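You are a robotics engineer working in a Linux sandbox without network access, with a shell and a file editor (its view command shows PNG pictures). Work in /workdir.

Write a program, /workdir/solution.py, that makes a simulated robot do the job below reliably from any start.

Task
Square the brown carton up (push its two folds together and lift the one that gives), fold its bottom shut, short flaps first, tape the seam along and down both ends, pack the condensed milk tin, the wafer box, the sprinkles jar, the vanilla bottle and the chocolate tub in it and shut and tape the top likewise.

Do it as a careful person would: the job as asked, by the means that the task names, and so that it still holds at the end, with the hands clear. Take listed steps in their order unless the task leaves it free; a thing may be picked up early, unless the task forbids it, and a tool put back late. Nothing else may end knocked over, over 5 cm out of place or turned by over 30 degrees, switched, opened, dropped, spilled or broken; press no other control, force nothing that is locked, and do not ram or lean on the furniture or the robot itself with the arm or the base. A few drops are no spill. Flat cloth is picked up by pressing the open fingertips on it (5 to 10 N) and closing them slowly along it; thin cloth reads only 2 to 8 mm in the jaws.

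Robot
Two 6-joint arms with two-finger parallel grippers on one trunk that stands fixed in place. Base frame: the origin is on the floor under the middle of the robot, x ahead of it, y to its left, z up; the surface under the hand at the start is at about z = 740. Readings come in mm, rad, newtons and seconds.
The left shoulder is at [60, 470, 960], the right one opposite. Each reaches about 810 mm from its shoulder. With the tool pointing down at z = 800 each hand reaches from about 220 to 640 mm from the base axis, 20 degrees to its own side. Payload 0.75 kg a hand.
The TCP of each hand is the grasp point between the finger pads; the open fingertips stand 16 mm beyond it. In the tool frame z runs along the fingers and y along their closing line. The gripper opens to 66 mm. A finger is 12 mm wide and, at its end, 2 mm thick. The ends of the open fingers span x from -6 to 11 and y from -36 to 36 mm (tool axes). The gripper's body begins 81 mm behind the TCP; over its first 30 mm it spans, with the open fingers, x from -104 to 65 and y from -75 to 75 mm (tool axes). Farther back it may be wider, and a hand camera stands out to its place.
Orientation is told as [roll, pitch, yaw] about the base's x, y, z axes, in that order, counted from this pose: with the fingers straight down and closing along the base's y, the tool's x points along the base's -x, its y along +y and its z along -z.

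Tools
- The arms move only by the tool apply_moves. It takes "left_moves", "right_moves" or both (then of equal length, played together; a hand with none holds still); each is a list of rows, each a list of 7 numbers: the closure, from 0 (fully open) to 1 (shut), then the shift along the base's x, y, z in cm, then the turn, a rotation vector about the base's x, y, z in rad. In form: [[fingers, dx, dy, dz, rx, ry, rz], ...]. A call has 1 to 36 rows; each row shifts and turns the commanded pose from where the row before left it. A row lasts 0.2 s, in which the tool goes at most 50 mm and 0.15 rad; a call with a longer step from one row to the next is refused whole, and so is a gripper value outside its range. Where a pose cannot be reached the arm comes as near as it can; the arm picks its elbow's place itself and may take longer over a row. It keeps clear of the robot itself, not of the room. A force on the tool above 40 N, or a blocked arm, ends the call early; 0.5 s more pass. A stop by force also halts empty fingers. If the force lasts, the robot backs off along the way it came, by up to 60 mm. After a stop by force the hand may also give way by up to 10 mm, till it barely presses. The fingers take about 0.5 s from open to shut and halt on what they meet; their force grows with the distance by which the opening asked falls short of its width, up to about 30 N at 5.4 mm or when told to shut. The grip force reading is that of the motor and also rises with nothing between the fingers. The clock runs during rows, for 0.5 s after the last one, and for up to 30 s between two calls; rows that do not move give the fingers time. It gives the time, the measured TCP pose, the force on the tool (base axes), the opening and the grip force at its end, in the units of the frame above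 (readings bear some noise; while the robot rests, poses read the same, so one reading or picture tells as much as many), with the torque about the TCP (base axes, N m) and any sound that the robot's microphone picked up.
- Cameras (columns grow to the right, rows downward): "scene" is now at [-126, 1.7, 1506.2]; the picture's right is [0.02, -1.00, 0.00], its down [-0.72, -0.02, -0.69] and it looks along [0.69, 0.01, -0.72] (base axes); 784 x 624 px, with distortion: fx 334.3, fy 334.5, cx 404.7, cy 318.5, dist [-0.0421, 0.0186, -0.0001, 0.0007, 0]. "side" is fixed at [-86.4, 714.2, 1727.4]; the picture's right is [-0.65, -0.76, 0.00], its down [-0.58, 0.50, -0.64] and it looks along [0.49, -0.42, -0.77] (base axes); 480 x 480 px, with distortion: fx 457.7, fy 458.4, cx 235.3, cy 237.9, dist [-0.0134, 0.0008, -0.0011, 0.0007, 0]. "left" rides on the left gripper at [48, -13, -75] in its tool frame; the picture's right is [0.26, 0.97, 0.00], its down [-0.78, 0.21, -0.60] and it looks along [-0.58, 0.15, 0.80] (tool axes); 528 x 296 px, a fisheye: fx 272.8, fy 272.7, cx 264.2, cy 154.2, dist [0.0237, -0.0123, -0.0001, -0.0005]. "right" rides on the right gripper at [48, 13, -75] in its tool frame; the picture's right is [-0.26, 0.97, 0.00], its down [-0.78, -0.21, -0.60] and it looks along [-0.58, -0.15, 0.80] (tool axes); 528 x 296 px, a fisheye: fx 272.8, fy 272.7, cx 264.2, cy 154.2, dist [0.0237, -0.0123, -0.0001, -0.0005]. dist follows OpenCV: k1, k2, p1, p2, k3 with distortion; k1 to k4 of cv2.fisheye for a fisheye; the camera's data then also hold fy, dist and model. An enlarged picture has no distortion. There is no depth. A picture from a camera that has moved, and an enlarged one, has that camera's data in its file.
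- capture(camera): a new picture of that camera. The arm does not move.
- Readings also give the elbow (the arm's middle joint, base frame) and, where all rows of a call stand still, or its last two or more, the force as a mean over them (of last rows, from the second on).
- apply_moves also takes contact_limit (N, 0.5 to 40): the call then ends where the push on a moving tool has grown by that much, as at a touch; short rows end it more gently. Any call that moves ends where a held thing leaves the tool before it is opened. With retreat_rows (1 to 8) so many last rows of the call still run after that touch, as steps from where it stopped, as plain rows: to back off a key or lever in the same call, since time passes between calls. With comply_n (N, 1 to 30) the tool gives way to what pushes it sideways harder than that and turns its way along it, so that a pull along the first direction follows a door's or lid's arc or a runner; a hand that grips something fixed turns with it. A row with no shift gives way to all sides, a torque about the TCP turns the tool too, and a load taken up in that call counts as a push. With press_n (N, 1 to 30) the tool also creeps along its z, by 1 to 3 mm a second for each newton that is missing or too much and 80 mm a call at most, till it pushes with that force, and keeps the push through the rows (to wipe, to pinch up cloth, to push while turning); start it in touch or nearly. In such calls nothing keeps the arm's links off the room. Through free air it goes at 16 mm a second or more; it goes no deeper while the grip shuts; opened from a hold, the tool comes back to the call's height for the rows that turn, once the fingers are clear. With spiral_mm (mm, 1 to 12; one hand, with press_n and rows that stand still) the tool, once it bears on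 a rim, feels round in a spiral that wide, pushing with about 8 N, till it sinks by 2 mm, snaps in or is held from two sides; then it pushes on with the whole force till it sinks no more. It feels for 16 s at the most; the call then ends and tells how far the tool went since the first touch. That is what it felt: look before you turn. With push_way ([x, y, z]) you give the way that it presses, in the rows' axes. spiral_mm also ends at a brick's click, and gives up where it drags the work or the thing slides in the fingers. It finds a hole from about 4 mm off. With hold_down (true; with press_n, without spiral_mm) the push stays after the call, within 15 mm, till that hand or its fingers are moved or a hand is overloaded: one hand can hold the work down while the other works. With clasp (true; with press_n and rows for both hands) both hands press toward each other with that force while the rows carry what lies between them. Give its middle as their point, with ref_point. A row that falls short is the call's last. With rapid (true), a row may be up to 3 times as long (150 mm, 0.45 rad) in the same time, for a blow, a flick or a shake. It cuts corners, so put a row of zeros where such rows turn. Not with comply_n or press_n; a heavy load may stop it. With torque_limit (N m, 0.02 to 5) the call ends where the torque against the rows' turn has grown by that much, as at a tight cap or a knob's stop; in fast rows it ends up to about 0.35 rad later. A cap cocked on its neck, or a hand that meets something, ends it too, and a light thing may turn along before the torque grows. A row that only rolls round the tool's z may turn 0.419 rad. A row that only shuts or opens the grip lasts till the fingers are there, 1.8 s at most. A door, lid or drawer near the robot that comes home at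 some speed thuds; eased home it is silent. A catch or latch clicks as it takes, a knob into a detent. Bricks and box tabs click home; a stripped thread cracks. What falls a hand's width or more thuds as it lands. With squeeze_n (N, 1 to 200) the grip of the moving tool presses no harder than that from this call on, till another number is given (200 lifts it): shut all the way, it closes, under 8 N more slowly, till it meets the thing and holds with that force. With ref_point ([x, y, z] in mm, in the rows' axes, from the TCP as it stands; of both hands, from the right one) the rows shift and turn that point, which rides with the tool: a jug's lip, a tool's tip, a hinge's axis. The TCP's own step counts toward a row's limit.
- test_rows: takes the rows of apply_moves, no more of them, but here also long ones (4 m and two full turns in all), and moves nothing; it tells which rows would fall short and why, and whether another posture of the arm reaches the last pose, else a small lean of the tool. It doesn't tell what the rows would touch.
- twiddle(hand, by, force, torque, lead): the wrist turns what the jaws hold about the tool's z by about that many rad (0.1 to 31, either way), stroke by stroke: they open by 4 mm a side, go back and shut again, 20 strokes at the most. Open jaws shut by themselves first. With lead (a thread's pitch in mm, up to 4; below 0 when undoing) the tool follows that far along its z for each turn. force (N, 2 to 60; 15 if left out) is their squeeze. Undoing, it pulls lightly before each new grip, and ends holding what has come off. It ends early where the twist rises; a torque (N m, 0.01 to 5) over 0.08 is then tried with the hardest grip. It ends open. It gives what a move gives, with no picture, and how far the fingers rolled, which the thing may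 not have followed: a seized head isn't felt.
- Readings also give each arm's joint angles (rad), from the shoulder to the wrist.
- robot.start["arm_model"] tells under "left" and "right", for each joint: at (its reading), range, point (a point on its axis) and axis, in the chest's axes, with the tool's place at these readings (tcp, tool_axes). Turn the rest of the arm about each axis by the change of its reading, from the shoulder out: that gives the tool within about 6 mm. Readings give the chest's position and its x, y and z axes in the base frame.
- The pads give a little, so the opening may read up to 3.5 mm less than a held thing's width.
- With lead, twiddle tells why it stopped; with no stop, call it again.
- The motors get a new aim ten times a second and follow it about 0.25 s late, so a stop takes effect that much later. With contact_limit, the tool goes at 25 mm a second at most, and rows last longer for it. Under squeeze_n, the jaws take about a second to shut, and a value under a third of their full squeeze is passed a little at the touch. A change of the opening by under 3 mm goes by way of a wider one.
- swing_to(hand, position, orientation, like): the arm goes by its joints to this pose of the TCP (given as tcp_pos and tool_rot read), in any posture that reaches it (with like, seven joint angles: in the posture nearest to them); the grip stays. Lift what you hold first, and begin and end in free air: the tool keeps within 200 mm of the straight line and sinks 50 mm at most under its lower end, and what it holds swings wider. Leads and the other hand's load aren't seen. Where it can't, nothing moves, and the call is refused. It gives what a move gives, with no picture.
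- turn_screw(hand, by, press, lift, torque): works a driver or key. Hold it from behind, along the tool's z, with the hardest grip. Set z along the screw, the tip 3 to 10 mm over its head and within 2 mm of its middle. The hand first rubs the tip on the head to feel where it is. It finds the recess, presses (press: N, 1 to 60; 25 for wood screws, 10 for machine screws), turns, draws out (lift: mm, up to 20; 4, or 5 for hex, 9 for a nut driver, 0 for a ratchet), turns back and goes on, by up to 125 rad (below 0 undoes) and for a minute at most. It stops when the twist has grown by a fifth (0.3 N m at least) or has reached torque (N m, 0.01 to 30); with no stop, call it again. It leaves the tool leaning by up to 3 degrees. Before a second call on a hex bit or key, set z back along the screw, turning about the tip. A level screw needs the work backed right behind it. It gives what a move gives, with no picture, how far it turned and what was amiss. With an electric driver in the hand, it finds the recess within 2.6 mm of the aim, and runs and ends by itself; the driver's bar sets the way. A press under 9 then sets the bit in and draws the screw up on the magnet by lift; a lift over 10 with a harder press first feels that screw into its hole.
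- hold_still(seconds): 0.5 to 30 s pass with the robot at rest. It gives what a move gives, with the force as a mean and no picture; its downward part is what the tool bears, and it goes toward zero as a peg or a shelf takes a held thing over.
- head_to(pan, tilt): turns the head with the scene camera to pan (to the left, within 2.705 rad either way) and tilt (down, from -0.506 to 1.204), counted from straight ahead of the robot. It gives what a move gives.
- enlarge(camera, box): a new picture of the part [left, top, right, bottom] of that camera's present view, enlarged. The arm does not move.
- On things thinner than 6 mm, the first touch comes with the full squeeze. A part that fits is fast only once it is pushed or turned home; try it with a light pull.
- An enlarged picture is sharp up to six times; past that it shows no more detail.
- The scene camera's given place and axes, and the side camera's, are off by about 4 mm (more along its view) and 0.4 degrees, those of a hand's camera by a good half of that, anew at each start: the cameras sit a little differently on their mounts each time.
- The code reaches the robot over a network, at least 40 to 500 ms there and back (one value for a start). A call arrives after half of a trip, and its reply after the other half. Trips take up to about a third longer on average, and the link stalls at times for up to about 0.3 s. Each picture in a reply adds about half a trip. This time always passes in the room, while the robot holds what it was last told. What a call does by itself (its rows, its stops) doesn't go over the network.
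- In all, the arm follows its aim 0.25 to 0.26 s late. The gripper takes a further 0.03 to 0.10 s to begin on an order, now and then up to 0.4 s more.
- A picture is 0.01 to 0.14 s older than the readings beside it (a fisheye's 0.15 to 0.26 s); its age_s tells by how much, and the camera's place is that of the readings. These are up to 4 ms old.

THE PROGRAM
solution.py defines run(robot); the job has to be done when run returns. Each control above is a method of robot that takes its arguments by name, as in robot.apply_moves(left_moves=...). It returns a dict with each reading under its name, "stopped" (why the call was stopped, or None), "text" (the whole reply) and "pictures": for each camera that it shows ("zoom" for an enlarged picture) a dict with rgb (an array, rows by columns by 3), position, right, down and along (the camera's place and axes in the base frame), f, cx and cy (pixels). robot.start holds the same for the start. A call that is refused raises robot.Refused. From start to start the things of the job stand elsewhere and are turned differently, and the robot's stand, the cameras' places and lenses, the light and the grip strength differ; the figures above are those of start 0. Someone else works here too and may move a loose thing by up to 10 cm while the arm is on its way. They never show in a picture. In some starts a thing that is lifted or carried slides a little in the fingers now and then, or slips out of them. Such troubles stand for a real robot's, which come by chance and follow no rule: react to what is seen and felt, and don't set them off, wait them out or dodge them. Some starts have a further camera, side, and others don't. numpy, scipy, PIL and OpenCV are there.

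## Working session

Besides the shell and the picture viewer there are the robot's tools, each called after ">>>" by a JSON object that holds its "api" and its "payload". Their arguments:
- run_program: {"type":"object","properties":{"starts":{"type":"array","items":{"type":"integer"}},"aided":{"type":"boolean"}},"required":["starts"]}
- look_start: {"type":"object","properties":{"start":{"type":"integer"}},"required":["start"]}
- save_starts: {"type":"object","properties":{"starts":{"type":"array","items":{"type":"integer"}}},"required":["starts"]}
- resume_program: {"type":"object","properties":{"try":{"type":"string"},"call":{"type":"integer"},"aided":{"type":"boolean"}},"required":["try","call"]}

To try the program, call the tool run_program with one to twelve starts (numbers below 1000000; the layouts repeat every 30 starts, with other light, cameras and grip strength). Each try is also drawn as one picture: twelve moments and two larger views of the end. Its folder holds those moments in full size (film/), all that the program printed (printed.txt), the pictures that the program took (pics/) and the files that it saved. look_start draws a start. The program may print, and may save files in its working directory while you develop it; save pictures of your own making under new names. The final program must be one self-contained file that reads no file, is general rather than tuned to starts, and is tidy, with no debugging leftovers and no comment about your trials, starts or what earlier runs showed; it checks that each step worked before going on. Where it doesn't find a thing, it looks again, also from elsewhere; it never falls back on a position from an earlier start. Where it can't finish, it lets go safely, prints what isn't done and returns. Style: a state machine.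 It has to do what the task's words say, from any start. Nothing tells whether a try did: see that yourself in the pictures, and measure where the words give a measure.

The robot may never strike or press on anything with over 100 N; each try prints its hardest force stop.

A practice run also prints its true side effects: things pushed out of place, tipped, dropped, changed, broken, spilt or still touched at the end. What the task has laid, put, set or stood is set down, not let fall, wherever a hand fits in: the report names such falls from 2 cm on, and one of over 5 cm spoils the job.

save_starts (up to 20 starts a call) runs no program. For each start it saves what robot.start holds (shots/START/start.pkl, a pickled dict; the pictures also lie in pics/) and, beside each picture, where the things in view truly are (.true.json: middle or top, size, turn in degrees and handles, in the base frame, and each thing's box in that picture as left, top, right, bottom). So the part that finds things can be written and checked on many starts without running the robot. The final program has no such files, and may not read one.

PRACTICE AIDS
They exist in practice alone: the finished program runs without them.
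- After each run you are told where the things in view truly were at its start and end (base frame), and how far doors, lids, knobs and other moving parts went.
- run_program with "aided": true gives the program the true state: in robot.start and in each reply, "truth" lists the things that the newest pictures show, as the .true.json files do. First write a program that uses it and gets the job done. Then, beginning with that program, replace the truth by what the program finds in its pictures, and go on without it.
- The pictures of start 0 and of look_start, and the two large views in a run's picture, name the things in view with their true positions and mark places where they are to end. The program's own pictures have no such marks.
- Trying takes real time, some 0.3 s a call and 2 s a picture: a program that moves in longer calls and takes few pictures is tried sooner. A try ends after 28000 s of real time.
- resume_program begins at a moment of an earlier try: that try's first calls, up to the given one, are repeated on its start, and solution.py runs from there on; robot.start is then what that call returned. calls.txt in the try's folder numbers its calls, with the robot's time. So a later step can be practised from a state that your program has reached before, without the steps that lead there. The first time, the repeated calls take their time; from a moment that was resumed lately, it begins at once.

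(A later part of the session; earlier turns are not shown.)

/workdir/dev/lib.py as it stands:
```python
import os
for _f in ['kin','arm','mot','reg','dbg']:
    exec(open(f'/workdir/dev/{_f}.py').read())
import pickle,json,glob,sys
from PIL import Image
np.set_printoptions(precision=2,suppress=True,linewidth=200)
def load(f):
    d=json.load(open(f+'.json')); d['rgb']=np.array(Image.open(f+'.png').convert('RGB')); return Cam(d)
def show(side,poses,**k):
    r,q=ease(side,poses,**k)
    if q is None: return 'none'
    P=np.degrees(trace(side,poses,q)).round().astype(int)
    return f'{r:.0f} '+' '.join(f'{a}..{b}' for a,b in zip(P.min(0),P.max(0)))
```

```bash
cd /workdir; for f in e20 e23 e24; do echo "### $f"; cat dev/$f.py; done; cat dev/reg.py dev/c2.py
```

```text
### e20
def exp(A):
    A.move(right=(None,None));B=tbox(A,927);a,b=B.a,B.b
    Rg=turn(Z,rad(7));G=np.array([445,-399,769.])-Rg@[-141.5,50.5,0]
    p=G+Rg@GRIP
    R=min((Rg@turn(X,rad(s))@hold(43) for s in(7,-7)),key=lambda R:postures('right',p,R)[1][5])
    q=postures('right',p+70*Z,R)[1];print(deg(q),deg(A.joints('right')))
    q1=postures('right',p+220*Z,R)[1];q1[3:]=q[3:]
    A.travel(right=[q1,q],grips={'right':.2});print(deg(A.joints('right')))
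    A.move(right=(p,R),speed=40);gst(A,'down')
    A.move(right=(None,None,1),rest=3);gst(A,'grip')
    snap(A,'grip',p,150)
    A.arm['right'].loads=[(HOLD.T@([-125,45,0]-GRIP),-3.7*Z)]
    A.move(right=(p+70*Z,R),speed=40);gst(A,'lift')
    S=gunpose(B.P(160,0,30),use(-a,0));q3=posture('right',*S);q2=q1.copy();q2[5]+=.6
    A.travel(right=[q1,q2,q3]);gst(A,'use');print(deg(A.joints('right')))
    RL=tool_axes(lean(a,45),-a)
    go(A,'left',[tip(B.P(-60,0,z),RL) for z in(100,0)])
    A.move(left=tip(B.P(-60,-2,50),RL,0));A.arm['left'].loads=[(TIP,20*Z)];A.move(left=tip(B.P(-60,0,5),RL),speed=30);st(A,'hold',['left'])
    snap(A,'use',B.P(60,0,60),250,('scene','side'));mark(A,'gun')
### e23
GRIP=np.array([-196.5,40,0])
def exp(A):
    A.arm['right'].loads=[(HOLD.T@([-125,45,0]-GRIP),-7*Z)]
    A.move(right=(None,None));B=tbox(A,927);a,b=B.a,B.b
    g=lambda x,z,psi=0:gunpose(B.P(x,-3,z),use(-a,psi))
    A.move(right=[g(140,-62,-30),g(122,-62,-30)],speed=80);ts(A,'near',B)
    A.move(right=g(96,-62,-30),speed=30,rest=1);ts(A,'in',B)
    A.move(right=g(96,-14,-30),speed=30);ts(A,'up',B)
    A.move(right=[g(103,-2,-30),g(108,10,-28),g(105,16,-25),g(96,13,-20),g(85,7,-15)],speed=25);ts(A,'edge',B)
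    A.move(right=g(0,7,0),speed=40);ts(A,'mid',B)
    A.arm['left'].loads=[];p=A.goal('left')[0]
    A.move(left=[(p+10*Z,None)],speed=30);ts(A,'L up',B);A.move(left=(p+40*Z-30*a,None));ts(A,'L off',B)
    d=turn(Z,rad(-50))@a;RL=tool_axes(lean(d,55),-d)
    A.move(left=[tip(B.P(-70,80,40),RL,1),tip(B.P(-10,55,30),RL)]);A.move(left=tip(B.P(-10,55,5),RL),speed=30)
    A.arm['left'].loads=[(TIP,24*Z)];A.move(left=(None,None));ts(A,'L on',B);B=tbox(A,927);a,b=B.a,B.b;mark(A,'half')
    A.move(right=[g(-50,7,20),g(-95,7,40)],speed=40);ts(A,'-95',B)
    A.move(right=[g(-108,10,45),g(-120,8,50),g(-120,-4,58)],speed=30,spin=.3);ts(A,'corner',B)
    A.move(right=g(-103,-6,58),speed=30);ts(A,'in',B)
    for z in(-25,-44,-62):A.move(right=g(-103,z,58),speed=30);ts(A,'down',B)
    for psi in(45,38,32):
        A.move(right=g(-106,-62,psi),spin=.3);ts(A,f'psi{psi}',B)
    A.move(right=[g(-150,-60,32),g(-150,60,20)],speed=80);ts(A,'away',B);gst(A,'')
    A.arm['left'].loads=[];A.move(left=[tip(B.P(-10,55,30),RL),tip(B.P(-120,200,80),RL,0)])
    Rg=turn(Z,rad(7));G=np.array([445,-399,769.])-Rg@[-141.5,50.5,0];p=G+Rg@[-190,34,0]
    R=min((Rg@turn(X,rad(s))@hold(43) for s in(7,-7)),key=lambda R:postures('right',p,R)[1][5])
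    q=postures('right',p+70*Z,R)[1];q1=postures('right',p+220*Z,R)[1];q1[3:]=q[3:];q2=q1.copy();q2[5]+=.6
    A.move(right=g(160,60,0));snap(A,'taped',B.P(0,0,-30),150,('scene','side'))
    A.travel(right=[q2,q1,q]);print(deg(A.joints('right')));gst(A,'over')
    A.move(right=(p+6*Z,R),speed=40);A.arm['right'].loads=[];A.move(right=(p,R));gst(A,'set')
    A.move(right=(p,R,.2),rest=2);A.move(right=(p+70*Z,R));gst(A,'free');print(TR['green tape gun'])
    RV=tool_axes(lean(-a,20),a)
    A.travel(right=[q1,q2,posture('right',B.P(200,0,10),RV)],grips={'right':0});Image.fromarray(A.robot.capture(camera='right')['pictures']['right']['rgb']).save('a9.jpg');mark(A,'taped')
### e24
def grasp(c,yaw,side,rho,pitch,pen,s,hy=-70):
    a=turn(Z,rad(yaw))@X;h=turn(Z,rad(yaw if side=='left' else hy))@X;k=1 if side=='left' else -1
    R=turn(h,rad(rho))@tool_axes(k*h,-s*Z);up=np.sign(R[2,1]) if pitch else 0
    R=turn(np.cross(Z,k*h),rad(pitch))@R
    return at(c-k*a*(103.5-pen)+33*abs(up)*Z,R,[5,33*up,16],0)
def plan(B,side,s,hy=-65):
    c0=B.P(0,0,-68);c1=np.array([380,-50,810.]);m=np.array([390,-110,950.])
    K=[(c0+110*Z,-45,-90,40,-30),(c0,-45,-90,40,-20),(c0,-45,-90,40,10),(c0+50*Z,-55,-90,30,10),(m,hy,-90,0,10)]+[(m,hy,r,0,10) for r in range(-60,91,30)]+[(c1+70*Z,-55,90,30,10),(c1+20*Z,-38,90,40,10),(c1,-38,90,40,10),(c1,-38,90,40,-20),(c1+70*Z,-38,90,40,-30)]
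    return [grasp(c,y,side,r,p,n,s,hy) for c,y,r,p,n in K]
def exp(A):
    A.move(right=(None,None));B=tbox(A,927)
    L,R=plan(B,'left',1),plan(B,'right',-1)
    go(A,'right',R);go(A,'left',L)
    A.move(left=L[1],right=R[1]);A.move(left=L[2],right=R[2],speed=30);st(A,'clasp')
    A.move(left=L[3:5],right=R[3:5],speed=60,spin=.4);st(A,'lift')
    A.move(left=L[5:8],right=R[5:8],speed=60);st(A,'half');snap(A,'half',B.P(0,30,0),230)
    A.move(left=L[8:11],right=R[8:11],speed=60);st(A,'over');snap(A,'over',B.P(0,30,0),230)
    A.move(left=L[11:14],right=R[11:14],speed=50,spin=.4);st(A,'set')
    A.move(left=L[14],right=R[14],speed=40);A.move(left=L[15],right=R[15]);st(A,'free',[])
    A.travel(left=posture('left',[240,130,1020],TOOL_DOWN),right=posture('right',[480,-260,1020],TOOL_DOWN));mark(A,'flipped')
    for k in(0,1):
        B=tbox(A,852.7);n=(B.b,-B.a)[k]
        RL=tool_axes(lean(-n,10)+.2*B.a*(1-k),(-B.b,-B.a)[k]);RR=tool_axes(lean(n,10),(-B.b,-B.a)[k])
        f=lambda n,R,al,off=0,r=52:tip(B.flap(n,al,r,-3.5-4*np.cos(rad(al))-off),R,0)
        go(A,'left',[f(n,RL,0,22,110),f(n,RL,0,22),f(n,RL,-90)]);go(A,'right',[f(-n,RR,0,22,110),f(-n,RR,0,22),f(-n,RR,-90)]);print(gap(A.joints('left'),A.joints('right')))
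        def mv(w,**k):A.move(left=[f(n,RL,*x) for x in w],right=[f(-n,RR,*x) for x in w],**k)
        mv([(0,22)]);mv([(al,) for al in(-15,-30,-45)],speed=50);st(A,'45',[])
        mv([(al,) for al in(-60,-75,-90,-105)],speed=50);st(A,'105')
        mv([(al,) for al in(-115,-130)],speed=50);st(A,'130')
        mv([(-90,10),(-45,20),(-20,20,120)]);st(A,'rest',[])
    A.move(left=([250,250,1050],TOOL_DOWN),right=([380,-400,1050],TOOL_DOWN));snap(A,'open',B.C,230);mark(A,'open')


from scipy.optimize import least_squares
import copy
TABLE = 740.0
MAP_X, MAP_Y = np.arange(200.0, 900.0), np.arange(-640.0, 460.0)


def moved(cam, step, about=None):
    """The camera after a small rigid motion (shift, rotation vector) about a point."""
    out = copy.copy(cam)
    about = cam.pos if about is None else about
    R = Rot.from_rotvec(step[3:]).as_matrix()
    out.pos, out.R = about + R @ (cam.pos - about) + step[:3], R @ cam.R
    return out


def sample(cam, P, image=None):
    image = cam.rgb if image is None else image
    uv = cam.project(P).astype(np.float32)
    h, w = image.shape[:2]
    seen = (uv[..., 0] > 0) & (uv[..., 0] < w - 1) & (uv[..., 1] > 0) & (uv[..., 1] < h - 1) & ((P - cam.pos) @ cam.R[:, 2] > 10)
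    uv[~seen] = 0
    return cv2.remap(image, uv[..., 0], uv[..., 1], cv2.INTER_LINEAR), seen


def grain(rgb):
    g = np.log(rgb.astype(np.float32)[..., 1:].mean(-1) + 8)
    d = cv2.GaussianBlur(g, (0, 0), 1.3) - cv2.GaussianBlur(g, (0, 0), 6)
    return d / np.sqrt(cv2.GaussianBlur(d * d, (0, 0), 8) + 0.008**2)


def plan_view(cam, P):
    blur = 0.4 * cam.f[0] / max(np.linalg.norm(cam.on_level(np.array(cam.rgb.shape[1::-1]) / 2.0, TABLE) - cam.pos), 100)
    return sample(cam, P, cv2.GaussianBlur(cam.rgb, (0, 0), max(blur, 0.3)))


class TableMap:
    def __init__(self, cams, height=None):
        x, y = np.meshgrid(MAP_X, MAP_Y)
        self.P = np.stack([x, y, np.full_like(x, TABLE) if height is None else height(x, y)], -1)
        total, count = np.zeros(x.shape, np.float32), np.zeros(x.shape, np.float32)
        self.rgb = np.zeros(x.shape + (3,), np.uint8)
        for cam in cams:
            rgb, seen = plan_view(cam, self.P)
            self.rgb[seen] = rgb[seen]
            inner = cv2.erode(seen.astype(np.uint8), np.ones((31, 31), np.uint8))
            total += grain(rgb) * inner
            count += inner
        self.grain, self.seen = total / np.maximum(count, 1), count > 0

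    def matches(self, cam, reach, half):
        rgb, seen = plan_view(cam, self.P)
        d = self.P - cam.pos
        seen &= self.seen & (rgb.max(-1) > 55) & (np.hypot(d[..., 0], d[..., 1]) < -2.2 * d[..., 2])
        ok = cv2.erode(seen.astype(np.uint8), np.ones((2 * half + 9,) * 2, np.uint8))
        g, out = grain(rgb), []
        m = half + reach
        for i in range(m, g.shape[0] - m - 1, 16):
            for j in range(m, g.shape[1] - m - 1, 16):
                if ok[i, j]:
                    s = cv2.matchTemplate(self.grain[i - m:i + m + 1, j - m:j + m + 1], g[i - half:i + half + 1, j - half:j + half + 1], cv2.TM_CCOEFF_NORMED)
                    a, b = np.unravel_index(s.argmax(), s.shape)
                    if s[a, b] > 0.55 and 0 < a < 2 * reach and 0 < b < 2 * reach:
                        H = np.array([[s[a, b - 1] + s[a, b + 1] - 2 * s[a, b], 0], [0, s[a - 1, b] + s[a + 1, b] - 2 * s[a, b]]])
                        H[0, 1] = H[1, 0] = (s[a + 1, b + 1] + s[a - 1, b - 1] - s[a + 1, b - 1] - s[a - 1, b + 1]) / 4
                        if np.linalg.eigvalsh(H)[1] < -0.008:
                            sub = -np.linalg.solve(H, [(s[a, b + 1] - s[a, b - 1]) / 2, (s[a + 1, b] - s[a - 1, b]) / 2])
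                            out.append([self.P[i, j], self.P[i + a - reach, j + b - reach] + [*np.clip(sub, -1, 1), 0]])
        return np.array(out).reshape(-1, 2, 3)

    def locate(self, cam):
        for reach, half, tol in ((45, 22, 3.0), (8, 18, 1.2)):
            m = self.matches(cam, reach, half)
            if len(m) < 12:
                return None
            _, keep = cv2.findHomography(m[:, 0, :2], m[:, 1, :2], cv2.RANSAC, tol)
            m = m[keep.ravel() > 0]
            if len(m) < 12:
                return None
            uv = cam.project(m[:, 0])
            fit = least_squares(lambda s: np.r_[(moved(cam, s).on_level(uv, m[:, 1, 2]) - m[:, 1])[:, :2].ravel(), s[:3] / 20, s[3:] / 0.1], np.zeros(6), loss='soft_l1', f_scale=0.5, x_scale=[1, 1, 1, .005, .005, .005])
            cam = moved(cam, fit.x)
        cam.support, cam.rms, cam.pairs = len(m), np.sqrt(np.mean(fit.fun**2)), (uv, m[:, 1])
        return cam
from lib import *
if not os.path.exists('c2.pkl'):
    data=pickle.load(open(glob.glob('/workdir/runs/005*/cal.pkl')[0],'rb'))
    def height(x,y):
        a=np.radians(-94.4);u=(x-493)*np.cos(a)+(y+44)*np.sin(a);v=-(x-493)*np.sin(a)+(y+44)*np.cos(a)
        return np.where((u>-100)&(u<250)&(abs(v)<130),np.minimum(752.5,747+(u+100)*.035),740.)
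    sc=[Cam(d['pic']) for d in data if d['cam']=='scene']
    M=TableMap(sc,height)
    V=[]
    for d in data:
        if d['cam']=='scene':continue
        c0=Cam(d['pic']);c=M.locate(c0);c0.rgb=None;c.rgb=None
        V.append(dict(side=d['cam'],q=d['q'],qc=d['qc'],c0=c0,c=c))
    sc[0].rgb=None
    pickle.dump((V,sc[0]),open('c2.pkl','wb'))
V,S=pickle.load(open('c2.pkl','rb'))
def levers(side,q):
    # gravity torque-like terms per joint
    def pe(q):
        p,R,w,e=forward(side,q)
        return (0.9*(w+R[:,2]*90-R[:,0]*10)[2]+0.9*((w+e)/2)[2]+0.8*(e[2]*.7))*9.81e-3
    return -np.array([(pe(q+np.eye(6)[i]*1e-4)-pe(q))/1e-4 for i in range(6)])
for v in V:
    v['tau']=levers(v['side'],v['q'])
    v['fk']=forward(v['side'],v['q'])[:2]
def pred(v,x):
    k=6+12*(v['side']=='right')
    p0,R0=v['fk']
    dq=x[k:k+6]+x[30:36]*v['tau']+x[36:42]*np.tanh(v['tau']/.1)*[0,0,0,1,1,1]+x[42:48]*np.tanh((v['q']-v['qc'])/.003)*[1,0,0,1,1,1]
    p,R=forward(v['side'],v['q']+dq)[:2]
    c=copy.copy(v['c0'])
    c.pos=p+R@(R0.T@(c.pos-p0)+x[k+6:k+9]);c.R=R@Rot.from_rotvec(x[k+9:k+12]).as_matrix()@R0.T@c.R
    return c
def run(sig):
    def res(y):
        x=y*sig;out=[y]
        S2=moved(S,x[:6])
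        for v in V:
            uv,P=v['c'].pairs;uv=uv[::4];P=P[::4]
            P2=S2.on_level(S.project(P),P[:,2])
            out.append((pred(v,x).on_level(uv,P[:,2])-P2)[:,:2].ravel()/1.0)
        return np.concatenate(out)
    f=least_squares(res,np.zeros(48),loss='soft_l1',max_nfev=12)
    x=f.x*sig
    print('rms',np.sqrt(np.mean(f.fun[48:]**2)),'scene',x[:3],np.degrees(x[3:6]))
    for k in(6,18):print(np.degrees(x[k:k+6]),x[k+6:k+9],np.degrees(x[k+9:k+12]))
    print(np.degrees(x[30:]).reshape(3,6))
    return x
base=[4,4,4,.007,.007,.007]+([.04]*6+[2,2,2,.004,.004,.004])*2
run(np.array(base+[1e-9]*18))
run(np.array(base+[.01]*6+[1e-9]*12))
run(np.array(base+[.01]*18))
```

View /workdir/start0/pics/000_scene.png

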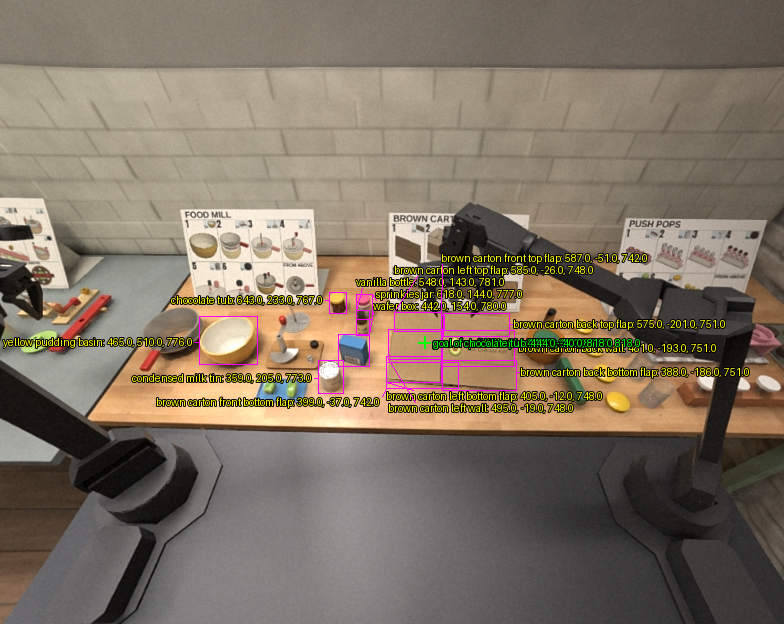

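View /workdir/v/layouts.jpg

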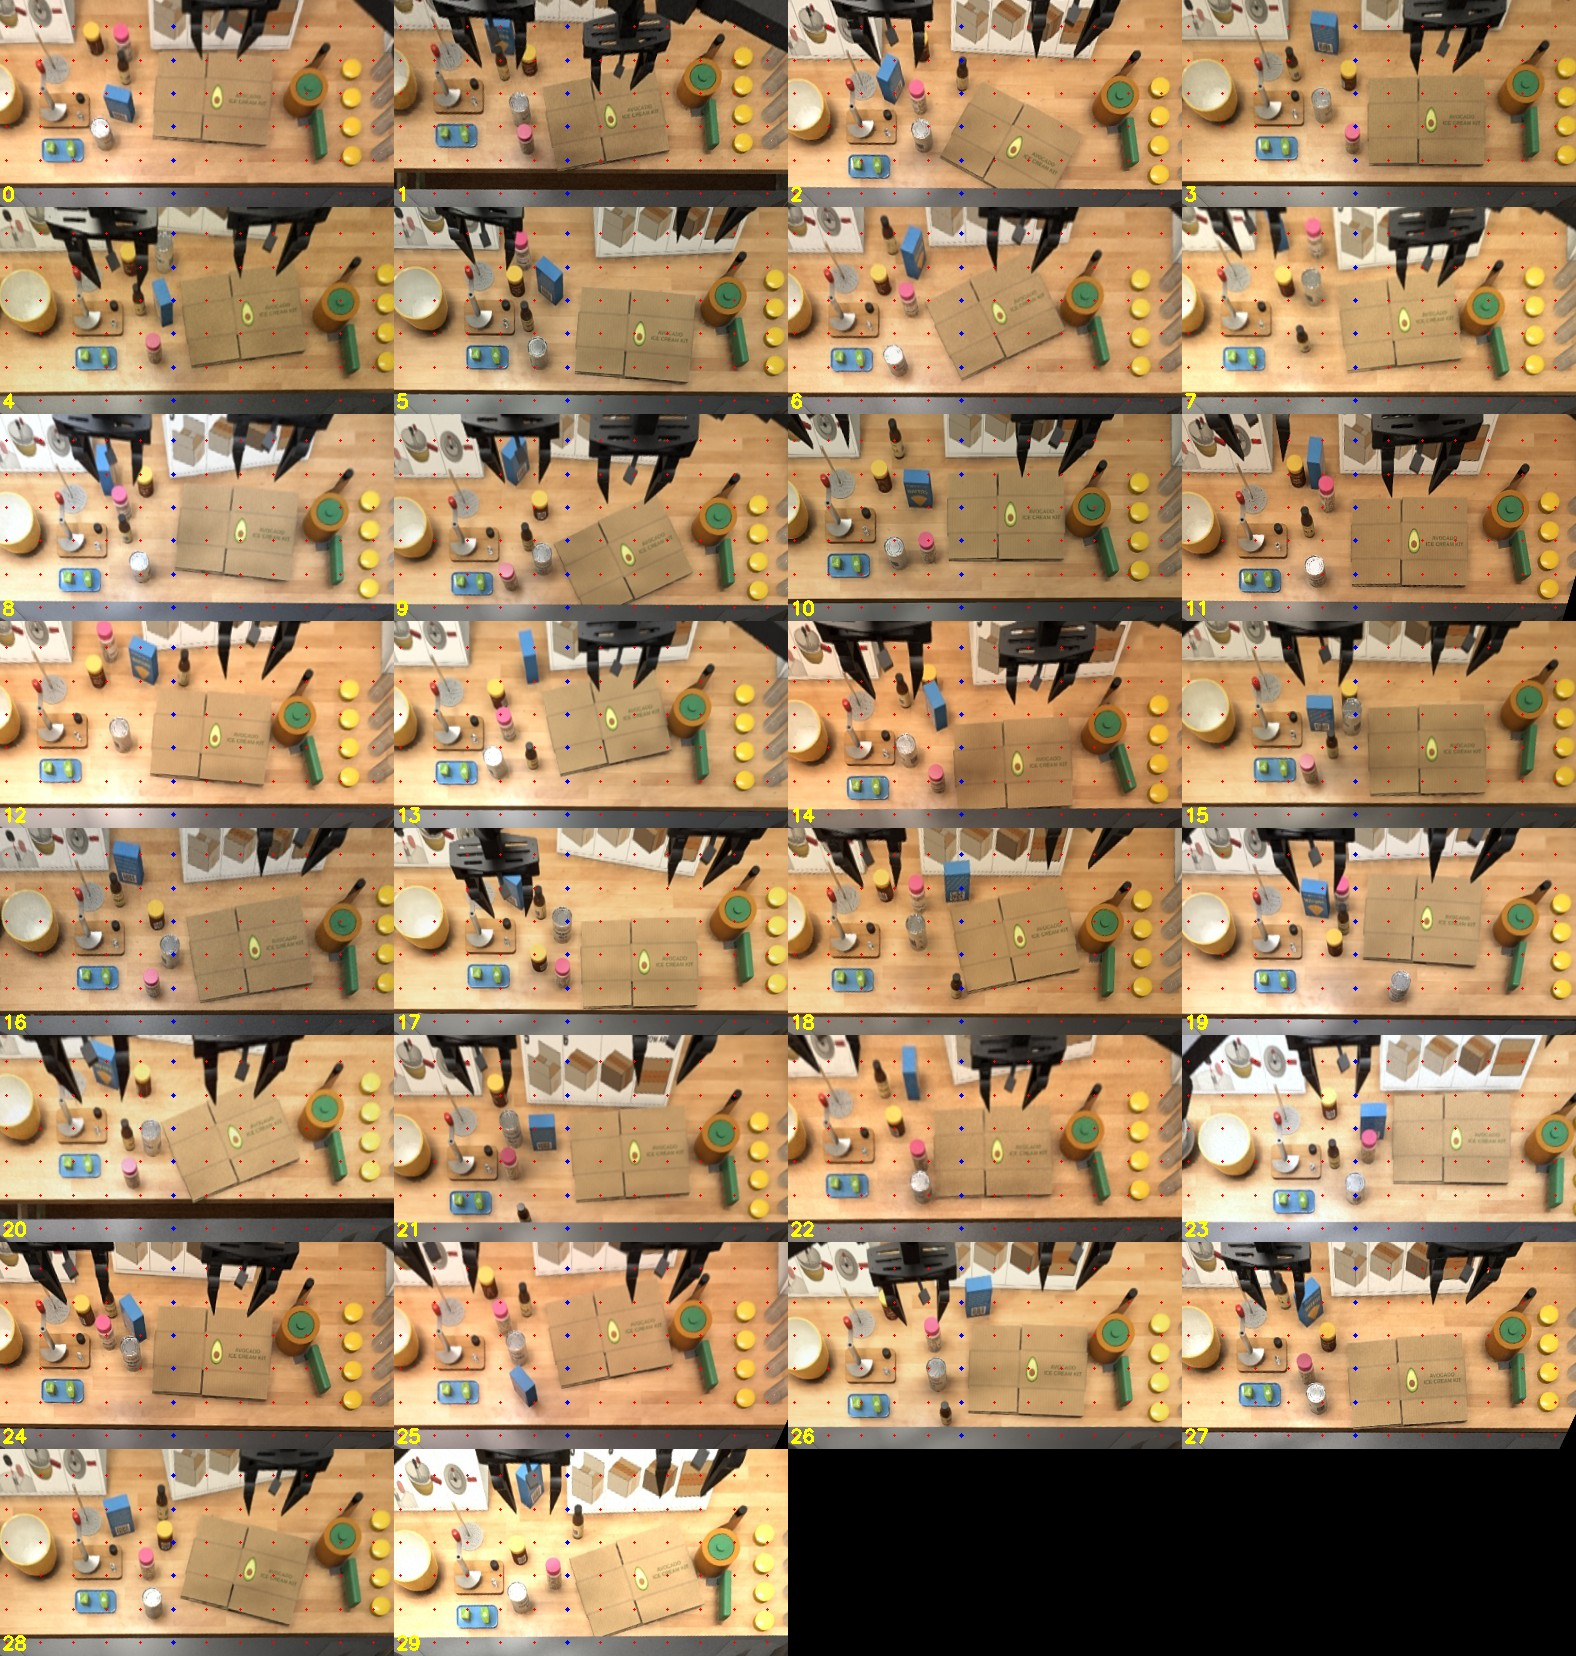

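```bash
cd /workdir; ls shots/0 shots/0/pics; cat > /tmp/t.py <<'E'
import json,glob,numpy as np
np.set_printoptions(precision=0,suppress=True,linewidth=200)
def T(s):
    d={}
    for f in glob.glob(f'shots/{s}/**/*.true.json',recursive=True):
        for t in json.load(open(f))['things']: d[t['name']]=t
    return d
A=[T(s) for s in range(30)]
for n,t in A[0].items():
    if 'flap' in n or 'wall' in n: continue
    C=np.array([a[n]['centre'] for a in A if n in a and 'centre' in a[n]]);D=np.array([np.subtract(a[n]['centre'],a['yellow pudding basin']['centre']) for a in A if n in a and 'yellow pudding basin' in a])
    print(n,len(C),C.min(0),C.max(0),D.std(0),t.get('size'),t.get('foot_top_z'))
print(A[0]['wafer box'])
E
python3 /tmp/t.py; ls runs/046_start0; cat dev/e5.py | head -40; grep -l cal.pkl dev/e*.py
```

```text
shots/0:
pics
start.pkl

shots/0/pics:
000_left.json
000_left.png
000_left.true.json
000_right.json
000_right.png
000_right.true.json
000_scene.json
000_scene.png
000_scene.true.json
000_side.json
000_side.png
000_side.true.json
brown carton 22 [ 329. -213.  742.] [493. -25. 742.] [26.  0.  0.] [200.0, 111.0, 4.0] [740.0, 743.0]
condensed milk tin 30 [ 292. -136.  773.] [616. 208. 773.] [29. 37.  0.] [54.0, 54.0, 66.0] [740.0, 806.0]
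a00_half.jpg
a01_over.jpg
calls.txt
film
film.png
log.pkl
mark_flipped.json
pics
printed.txt
solution.py
def exp(A):
    Rg=turn(Z,rad(7));G=np.array([445,-399,769.])-Rg@[-141.5,50.5,0]
    A.swing('right',*gunpose(G+120*Z,Rg))
    A.move(right=gunpose(G+25*Z,Rg,.2));A.settle('right')
    A.move(right=gunpose(G,Rg),speed=40);gst(A,'down')
    A.move(right=(None,None,1),rest=3);gst(A,'grip')
    A.arm['right'].loads=[(HOLD.T@([-125,45,0]-GRIP),-3.7*Z)]
    A.move(right=gunpose(G+120*Z,Rg),speed=60);gst(A,f'lift')
    A.move(right=gunpose(G+[0,150,250],Rg))
    A.move(right=gunpose([560,-150,850],use(-X,30)));gst(A,'use');print(A.joints('right'))
    A.move(right=gunpose([560,-150,780],use(-X,30)));gst(A,'near')
    snap(A,'use',(500,-150,830),150,('scene','right'))
    for z in(770,765,760,755):
        A.move(right=gunpose([560,-150,z],use(-X,30)));gst(A,f'z{z}')
    snap(A,'touch',(540,-150,760),100,('scene','side'))
    for x in(550,530,500,470):
        A.move(right=gunpose([x,-150,756],use(-X,30)),speed=30);gst(A,f'x{x}')
    snap(A,'pulled',(520,-150,760),100,('scene','side'))
    print(A.last['text'][-300:])
dev/e2.pyTraceback (most recent call last):
  File "/tmp/t.py", line 11, in <module>
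    C=np.array([a[n]['centre'] for a in A if n in a and 'centre' in a[n]]);D=np.array([np.subtract(a[n]['centre'],a['yellow pudding basin']['centre']) for a in A if n in a and 'yellow pudding basin' in a])
                                                                                                   ~~~~^^^^^^^^^^
KeyError: 'centre'
```

```bash
cd /workdir; cat > dev/tr.py <<'E'
import json,glob,numpy as np
def T(s):
    d={}
    for f in glob.glob(f'/workdir/shots/{s}/**/*.true.json',recursive=True):
        for t in json.load(open(f))['things']: d[t['name']]=t
    return d
E
cat > /tmp/t.py <<'E'
exec(open('dev/tr.py').read())
np.set_printoptions(precision=0,suppress=True,linewidth=200)
A=[T(s) for s in range(30)]
print([ (n,t) for n,t in A[0].items() if 'flap' not in n and 'wall' not in n and 'centre' not in t])
print(A[0]['wafer box'])
for s,a in enumerate(A):
    b=a.get('back wall')
    print(s,b and (np.array(b['centre'][:2]),round(np.degrees(np.arctan2(-b['axis'][1],-b['axis'][0])))),*[f"{n[:3]}{np.array(a[n]['centre'][:2])}" for n in['condensed milk tin','wafer box','sprinkles jar','vanilla bottle','chocolate tub'] if n in a],[v for k,v in a.get('yellow pudding basin',{}).items() if k in('top','middle','position')])
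E
python3 /tmp/t.py | sed 's/\.//g; s/  */ /g'; cat dev/e2.py; tail -25 runs/046_start0/printed.txt | grep -v '^ *$' | cut -c1-200
```

```text
[('brown carton inside', {'name': 'brown carton inside', 'top': [4440, -400, 8180], 'size': [1880, 1380], 'yaw': -940})]
{'name': 'wafer box', 'centre': [4420, 1540, 7800], 'size': [700, 360, 800], 'yaw': 740, 'tilt': 0, 'foot_top_z': [7400, 8200], 'box': [-45, 47, -7, 98]}
0 None con[359 205] waf[442 154] spr[618 144] van[548 143] cho[643 233] []
1 None con[437 136] waf[653 193] spr[348 119] van[570 190] cho[590 112] []
2 None con[355 120] waf[512 211] spr[463 132] van[530 5] cho[623 128] []
3 None con[436 93] waf[639 84] spr[338 6] van[551 178] cho[529 17] []
4 None con[616 27] waf[464 30] spr[337 57] van[476 100] cho[603 128] []
5 None con[325 78] waf[528 45] spr[619 125] van[428 112] cho[539 144] []
6 None con[310 193] waf[616 140] spr[483 154] van[669 213] cho[551 238] []
7 None con[519 123] waf[693 228] spr[655 116] van[369 152] cho[541 204] []
8 None con[304 96] waf[575 195] spr[483 151] van[411 142] cho[557 86] []
9 None con[337 67] waf[623 146] spr[282 166] van[399 113] cho[501 75] []
10 None con[347 182] waf[526 117] spr[360 93] van[671 182] cho[576 226] []
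11 None con[292 112] waf[597 111] spr[511 80] van[431 137] cho[588 171] []
12 None con[415 144] waf[623 77] spr[680 183] van[604 -38] cho[605 219] []
13 None con[343 208] waf[644 111] spr[451 177] van[360 104] cho[547 205] []
14 None con[370 157] waf[492 76] spr[288 73] van[539 170] cho[578 96] []
15 None con[464 3] waf[468 92] spr[312 128] van[383 61] cho[532 10] []
16 None con[388 13] waf[638 132] spr[294 65] van[563 168] cho[500 53] []
17 None con[461 13] waf[566 155] spr[320 12] van[521 78] cho[370 81] []
18 None con[451 136] waf[593 21] spr[558 134] van[294 22] cho[594 236] []
19 None con[ 300 -136] waf[549 106] spr[563 31] van[492 27] cho[432 53] []
20 None con[439 65] waf[642 196] spr[335 125] van[445 135] cho[612 91] []
21 None con[477 153] waf[461 61] spr[373 154] van[226 118] cho[595 195] []
22 None con[306 109] waf[624 133] spr[394 113] van[611 220] cho[501 183] []
23 None con[301 0] waf[489 -50] spr[418 -38] van[398 63] cho[552 76] []
24 None con[422 123] waf[516 117] spr[479 196] van[571 189] cho[552 263] []
25 None con[440 148] waf[325 127] spr[526 190] van[578 126] cho[639 236] []
26 None con[354 75] waf[570 -42] spr[464 86] van[242 50] cho[562 214] []
27 None con[302 108] waf[575 131] spr[384 138] van[610 209] cho[486 77] []
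28 None con[307 57] waf[557 153] spr[419 72] van[596 28] cho[511 20] []
29 None con[319 149] waf[651 114] spr[385 46] van[535 -24] cho[463 153] []
import json,pickle,time
from PIL import Image
np.set_printoptions(precision=2,suppress=True,linewidth=200)
def run(robot):
    A=Arms(robot)
    print(robot.test_rows(right_moves=[[0,1,0,0,0,0,0]]))
    print(robot.test_rows(right_moves=[[0,1,0,0,0,0,0],[0,60,0,0,0,0,0]]))
    data=[]
    A.move(left=([300,560,1060],TOOL_DOWN),right=([300,-600,1060],TOOL_DOWN),speed=240)
    for b in [[170,200,340,335],[280,200,450,335],[380,200,550,335],[540,200,770,385],[170,300,340,435],[280,300,450,435],[380,300,550,435],[500,300,670,435]]:
        r=robot.enlarge(camera='scene',box=b)
        data.append(dict(cam='scene',pic=r['pictures']['zoom'],truth=r.get('truth')))
    rng=np.random.default_rng(1)
    for side,sg in(('right',-1),('left',1)):
        n=0
        while n<16:
            p=np.array([rng.uniform(330,540),rng.uniform(-300,-20) if sg<0 else rng.uniform(-120,200),rng.uniform(900,1030)])
            z=unit([rng.uniform(-.3,.6),-sg*rng.uniform(-.2,1.2),-1])
            R=tool_axes(z,[-1,0,0])@turn(Z,rng.uniform(-2,2))
            c=p+R@[48,0,-75];a=R@[-.58,0,.8]
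            if a[2]>-.5: continue
            t=c+a*(740-c[2])/a[2]
            if not(380<t[0]<650 and -300<t[1]<200):continue
            qs=postures(side,p,R)
            if not qs or (qs[0]<LOW+.1).any() or (qs[0]>HIGH-.1).any() or qs[0][2]<.5: continue
            try: A.swing(side,p,R,qs[0])
            except robot.Refused as e: print(e);continue
            n+=1
            A.last=robot.hold_still(seconds=.5)
            t0=time.time()
            r=robot.capture(camera=side)
            t1=time.time()
            r2=robot.enlarge(camera=side,box=[124,0,404,250])
            print(side,A.joints(side)-qs[0],A.read(side)[0]-p,round(t1-t0,1),round(time.time()-t1,1))
            data.append(dict(cam=side,pic=r2['pictures']['zoom'],full=r['pictures'][side],q=A.joints(side),qc=qs[0],pose=A.read(side),truth=r.get('truth')))
        A.swing(side,[300,sg*600,1060],TOOL_DOWN,postures(side,np.array([300,sg*600,1060]),TOOL_DOWN)[0])
    pickle.dump(data,open('cal.pkl','wb'))
    A.move(right=[([300,-250,1000],TOOL_DOWN,1),([320,-250,790],TOOL_DOWN,1)])
    A.move(right=([320,-250,720],TOOL_DOWN,1),contact_limit=6)
    print(A.last['text'])
    print(robot.test_rows(right_moves=[[0,1,0,0,0,0,0],[0,60,0,0,0,0,0]]))
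    for dz in[0,0,-3,-3,-3,-3,-3,5,5,5,5,5,5,20]:
        A.move(right=(A.aim['right'][0]+[0,0,dz],None),rest=2)
        print(A.aim['right'][0],A.read('right')[0],A.force('right'))
half t245 l:e[ 2.4  4.5 -7. ] F[-1.9  9.2 -4.4] o66 r:e[ 12.5 -16.6   0.9] F[ -0.2 -16.    2.1] o66 Bbf=90.2 bw=92.6 fbf=90.2 ftf=1.2 lbf=89.9 ltf=-1.2 rbf=89.9 C[381, -119, 873] y-64 t2
over t249 l:e[4.4 5.2 1.2] F[-6.5 15.9  5.5] o66 r:e[  9.3 -16.9  -5.2] F[  3.8 -16.6  -4.3] o66 Bbf=90.2 bw=92.6 fbf=90.2 lbf=89.9 ltf=-1.2 rbf=89.9 C[458, -81, 934] y-66 t90
STOP left hand out of reach, approached as far as the arm can: row 19 (row 19: the arm would meet the robot's body; short by 7.0 mm and 0.0 rad)
set t254 l:e[0. 0. 0.] F[-7.6 18.2 17.2] o64 r:e[0. 0. 0.] F[  5.  -11.7   4.2] o64 bw=92.6 fbf=90.2 lbf=89.8 ltf=-1.2 rbf=89.8 C[420, 0, 801] y-39 t90
STOP left hand out of reach, approached as far as the arm can: row 3 (row 3: the arm would meet the robot's body; short by 8.0 mm and 0.0 rad)
free t256 bw=92.6 ftf=1.2 lbf=89.8 rbf=89.8 C[414, 9, 797] y-38 t90
go left 40 [ 52.  41.  45.   7.  81. 103.]
go right 41 [54. 16. 84. -0. 69.  2.]
-12.662776795504342
45 t272 Bbf=90.1 Btf=-28.0 bw=92.6 fbf=90.1 ftf=-31.2 C[408, 5, 797] y-38 t90
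105 t274 l:e[-8.1 -6.5 15.4] F[-1.3 -2.1  7.8] o66 r:e[-7.5 10.4  6.7] F[-1.7 -1.6  8.9] o66 Bbf=90.1 Btf=-99.5 bw=92.6 fbf=90.1 ftf=-99.2 lbf=89.8 C[409, 5, 797] y-38 t90
130 t275 l:e[-3.7 -2.1 14.6] F[0.9 0.2 7.7] o66 r:e[-6.7 11.6  6.8] F[-3.5 -7.1  5.2] o66 Bbf=90.1 Btf=-136.7 bw=92.6 fbf=90.1 ftf=-132.5 lbf=89.8 rbf=89.8 C[411, 7, 797] y-39 t90
rest t277 Bbf=90.1 Btf=-70.2 bw=92.6 fbf=90.1 ftf=-68.4 C[412, 9, 797] y-38 t90
go left 38 [64. 32. 60. -4. 79. 27.]
go right 40 [41. 37. 52. 10. 93. 79.]
STOP stopped in row 8 (left hand): the arm was blocked (hand on the other arm); the commanded pose is now the measured one
        ~~^^^^^^^^^^^^^^^^^^^^^^^^^^^^^^^^^^^^^^^^^^^^^^^^^^^^^^^^^^
  File "solution.py", line 446, in go
    A.travel(**{side:q})
    ~~~~~~~~^^^^^^^^^^^^
  File "solution.py", line 329, in travel
    raise Trouble('an arm was stopped on its way')
<run_path>.Trouble: an arm was stopped on its way
```

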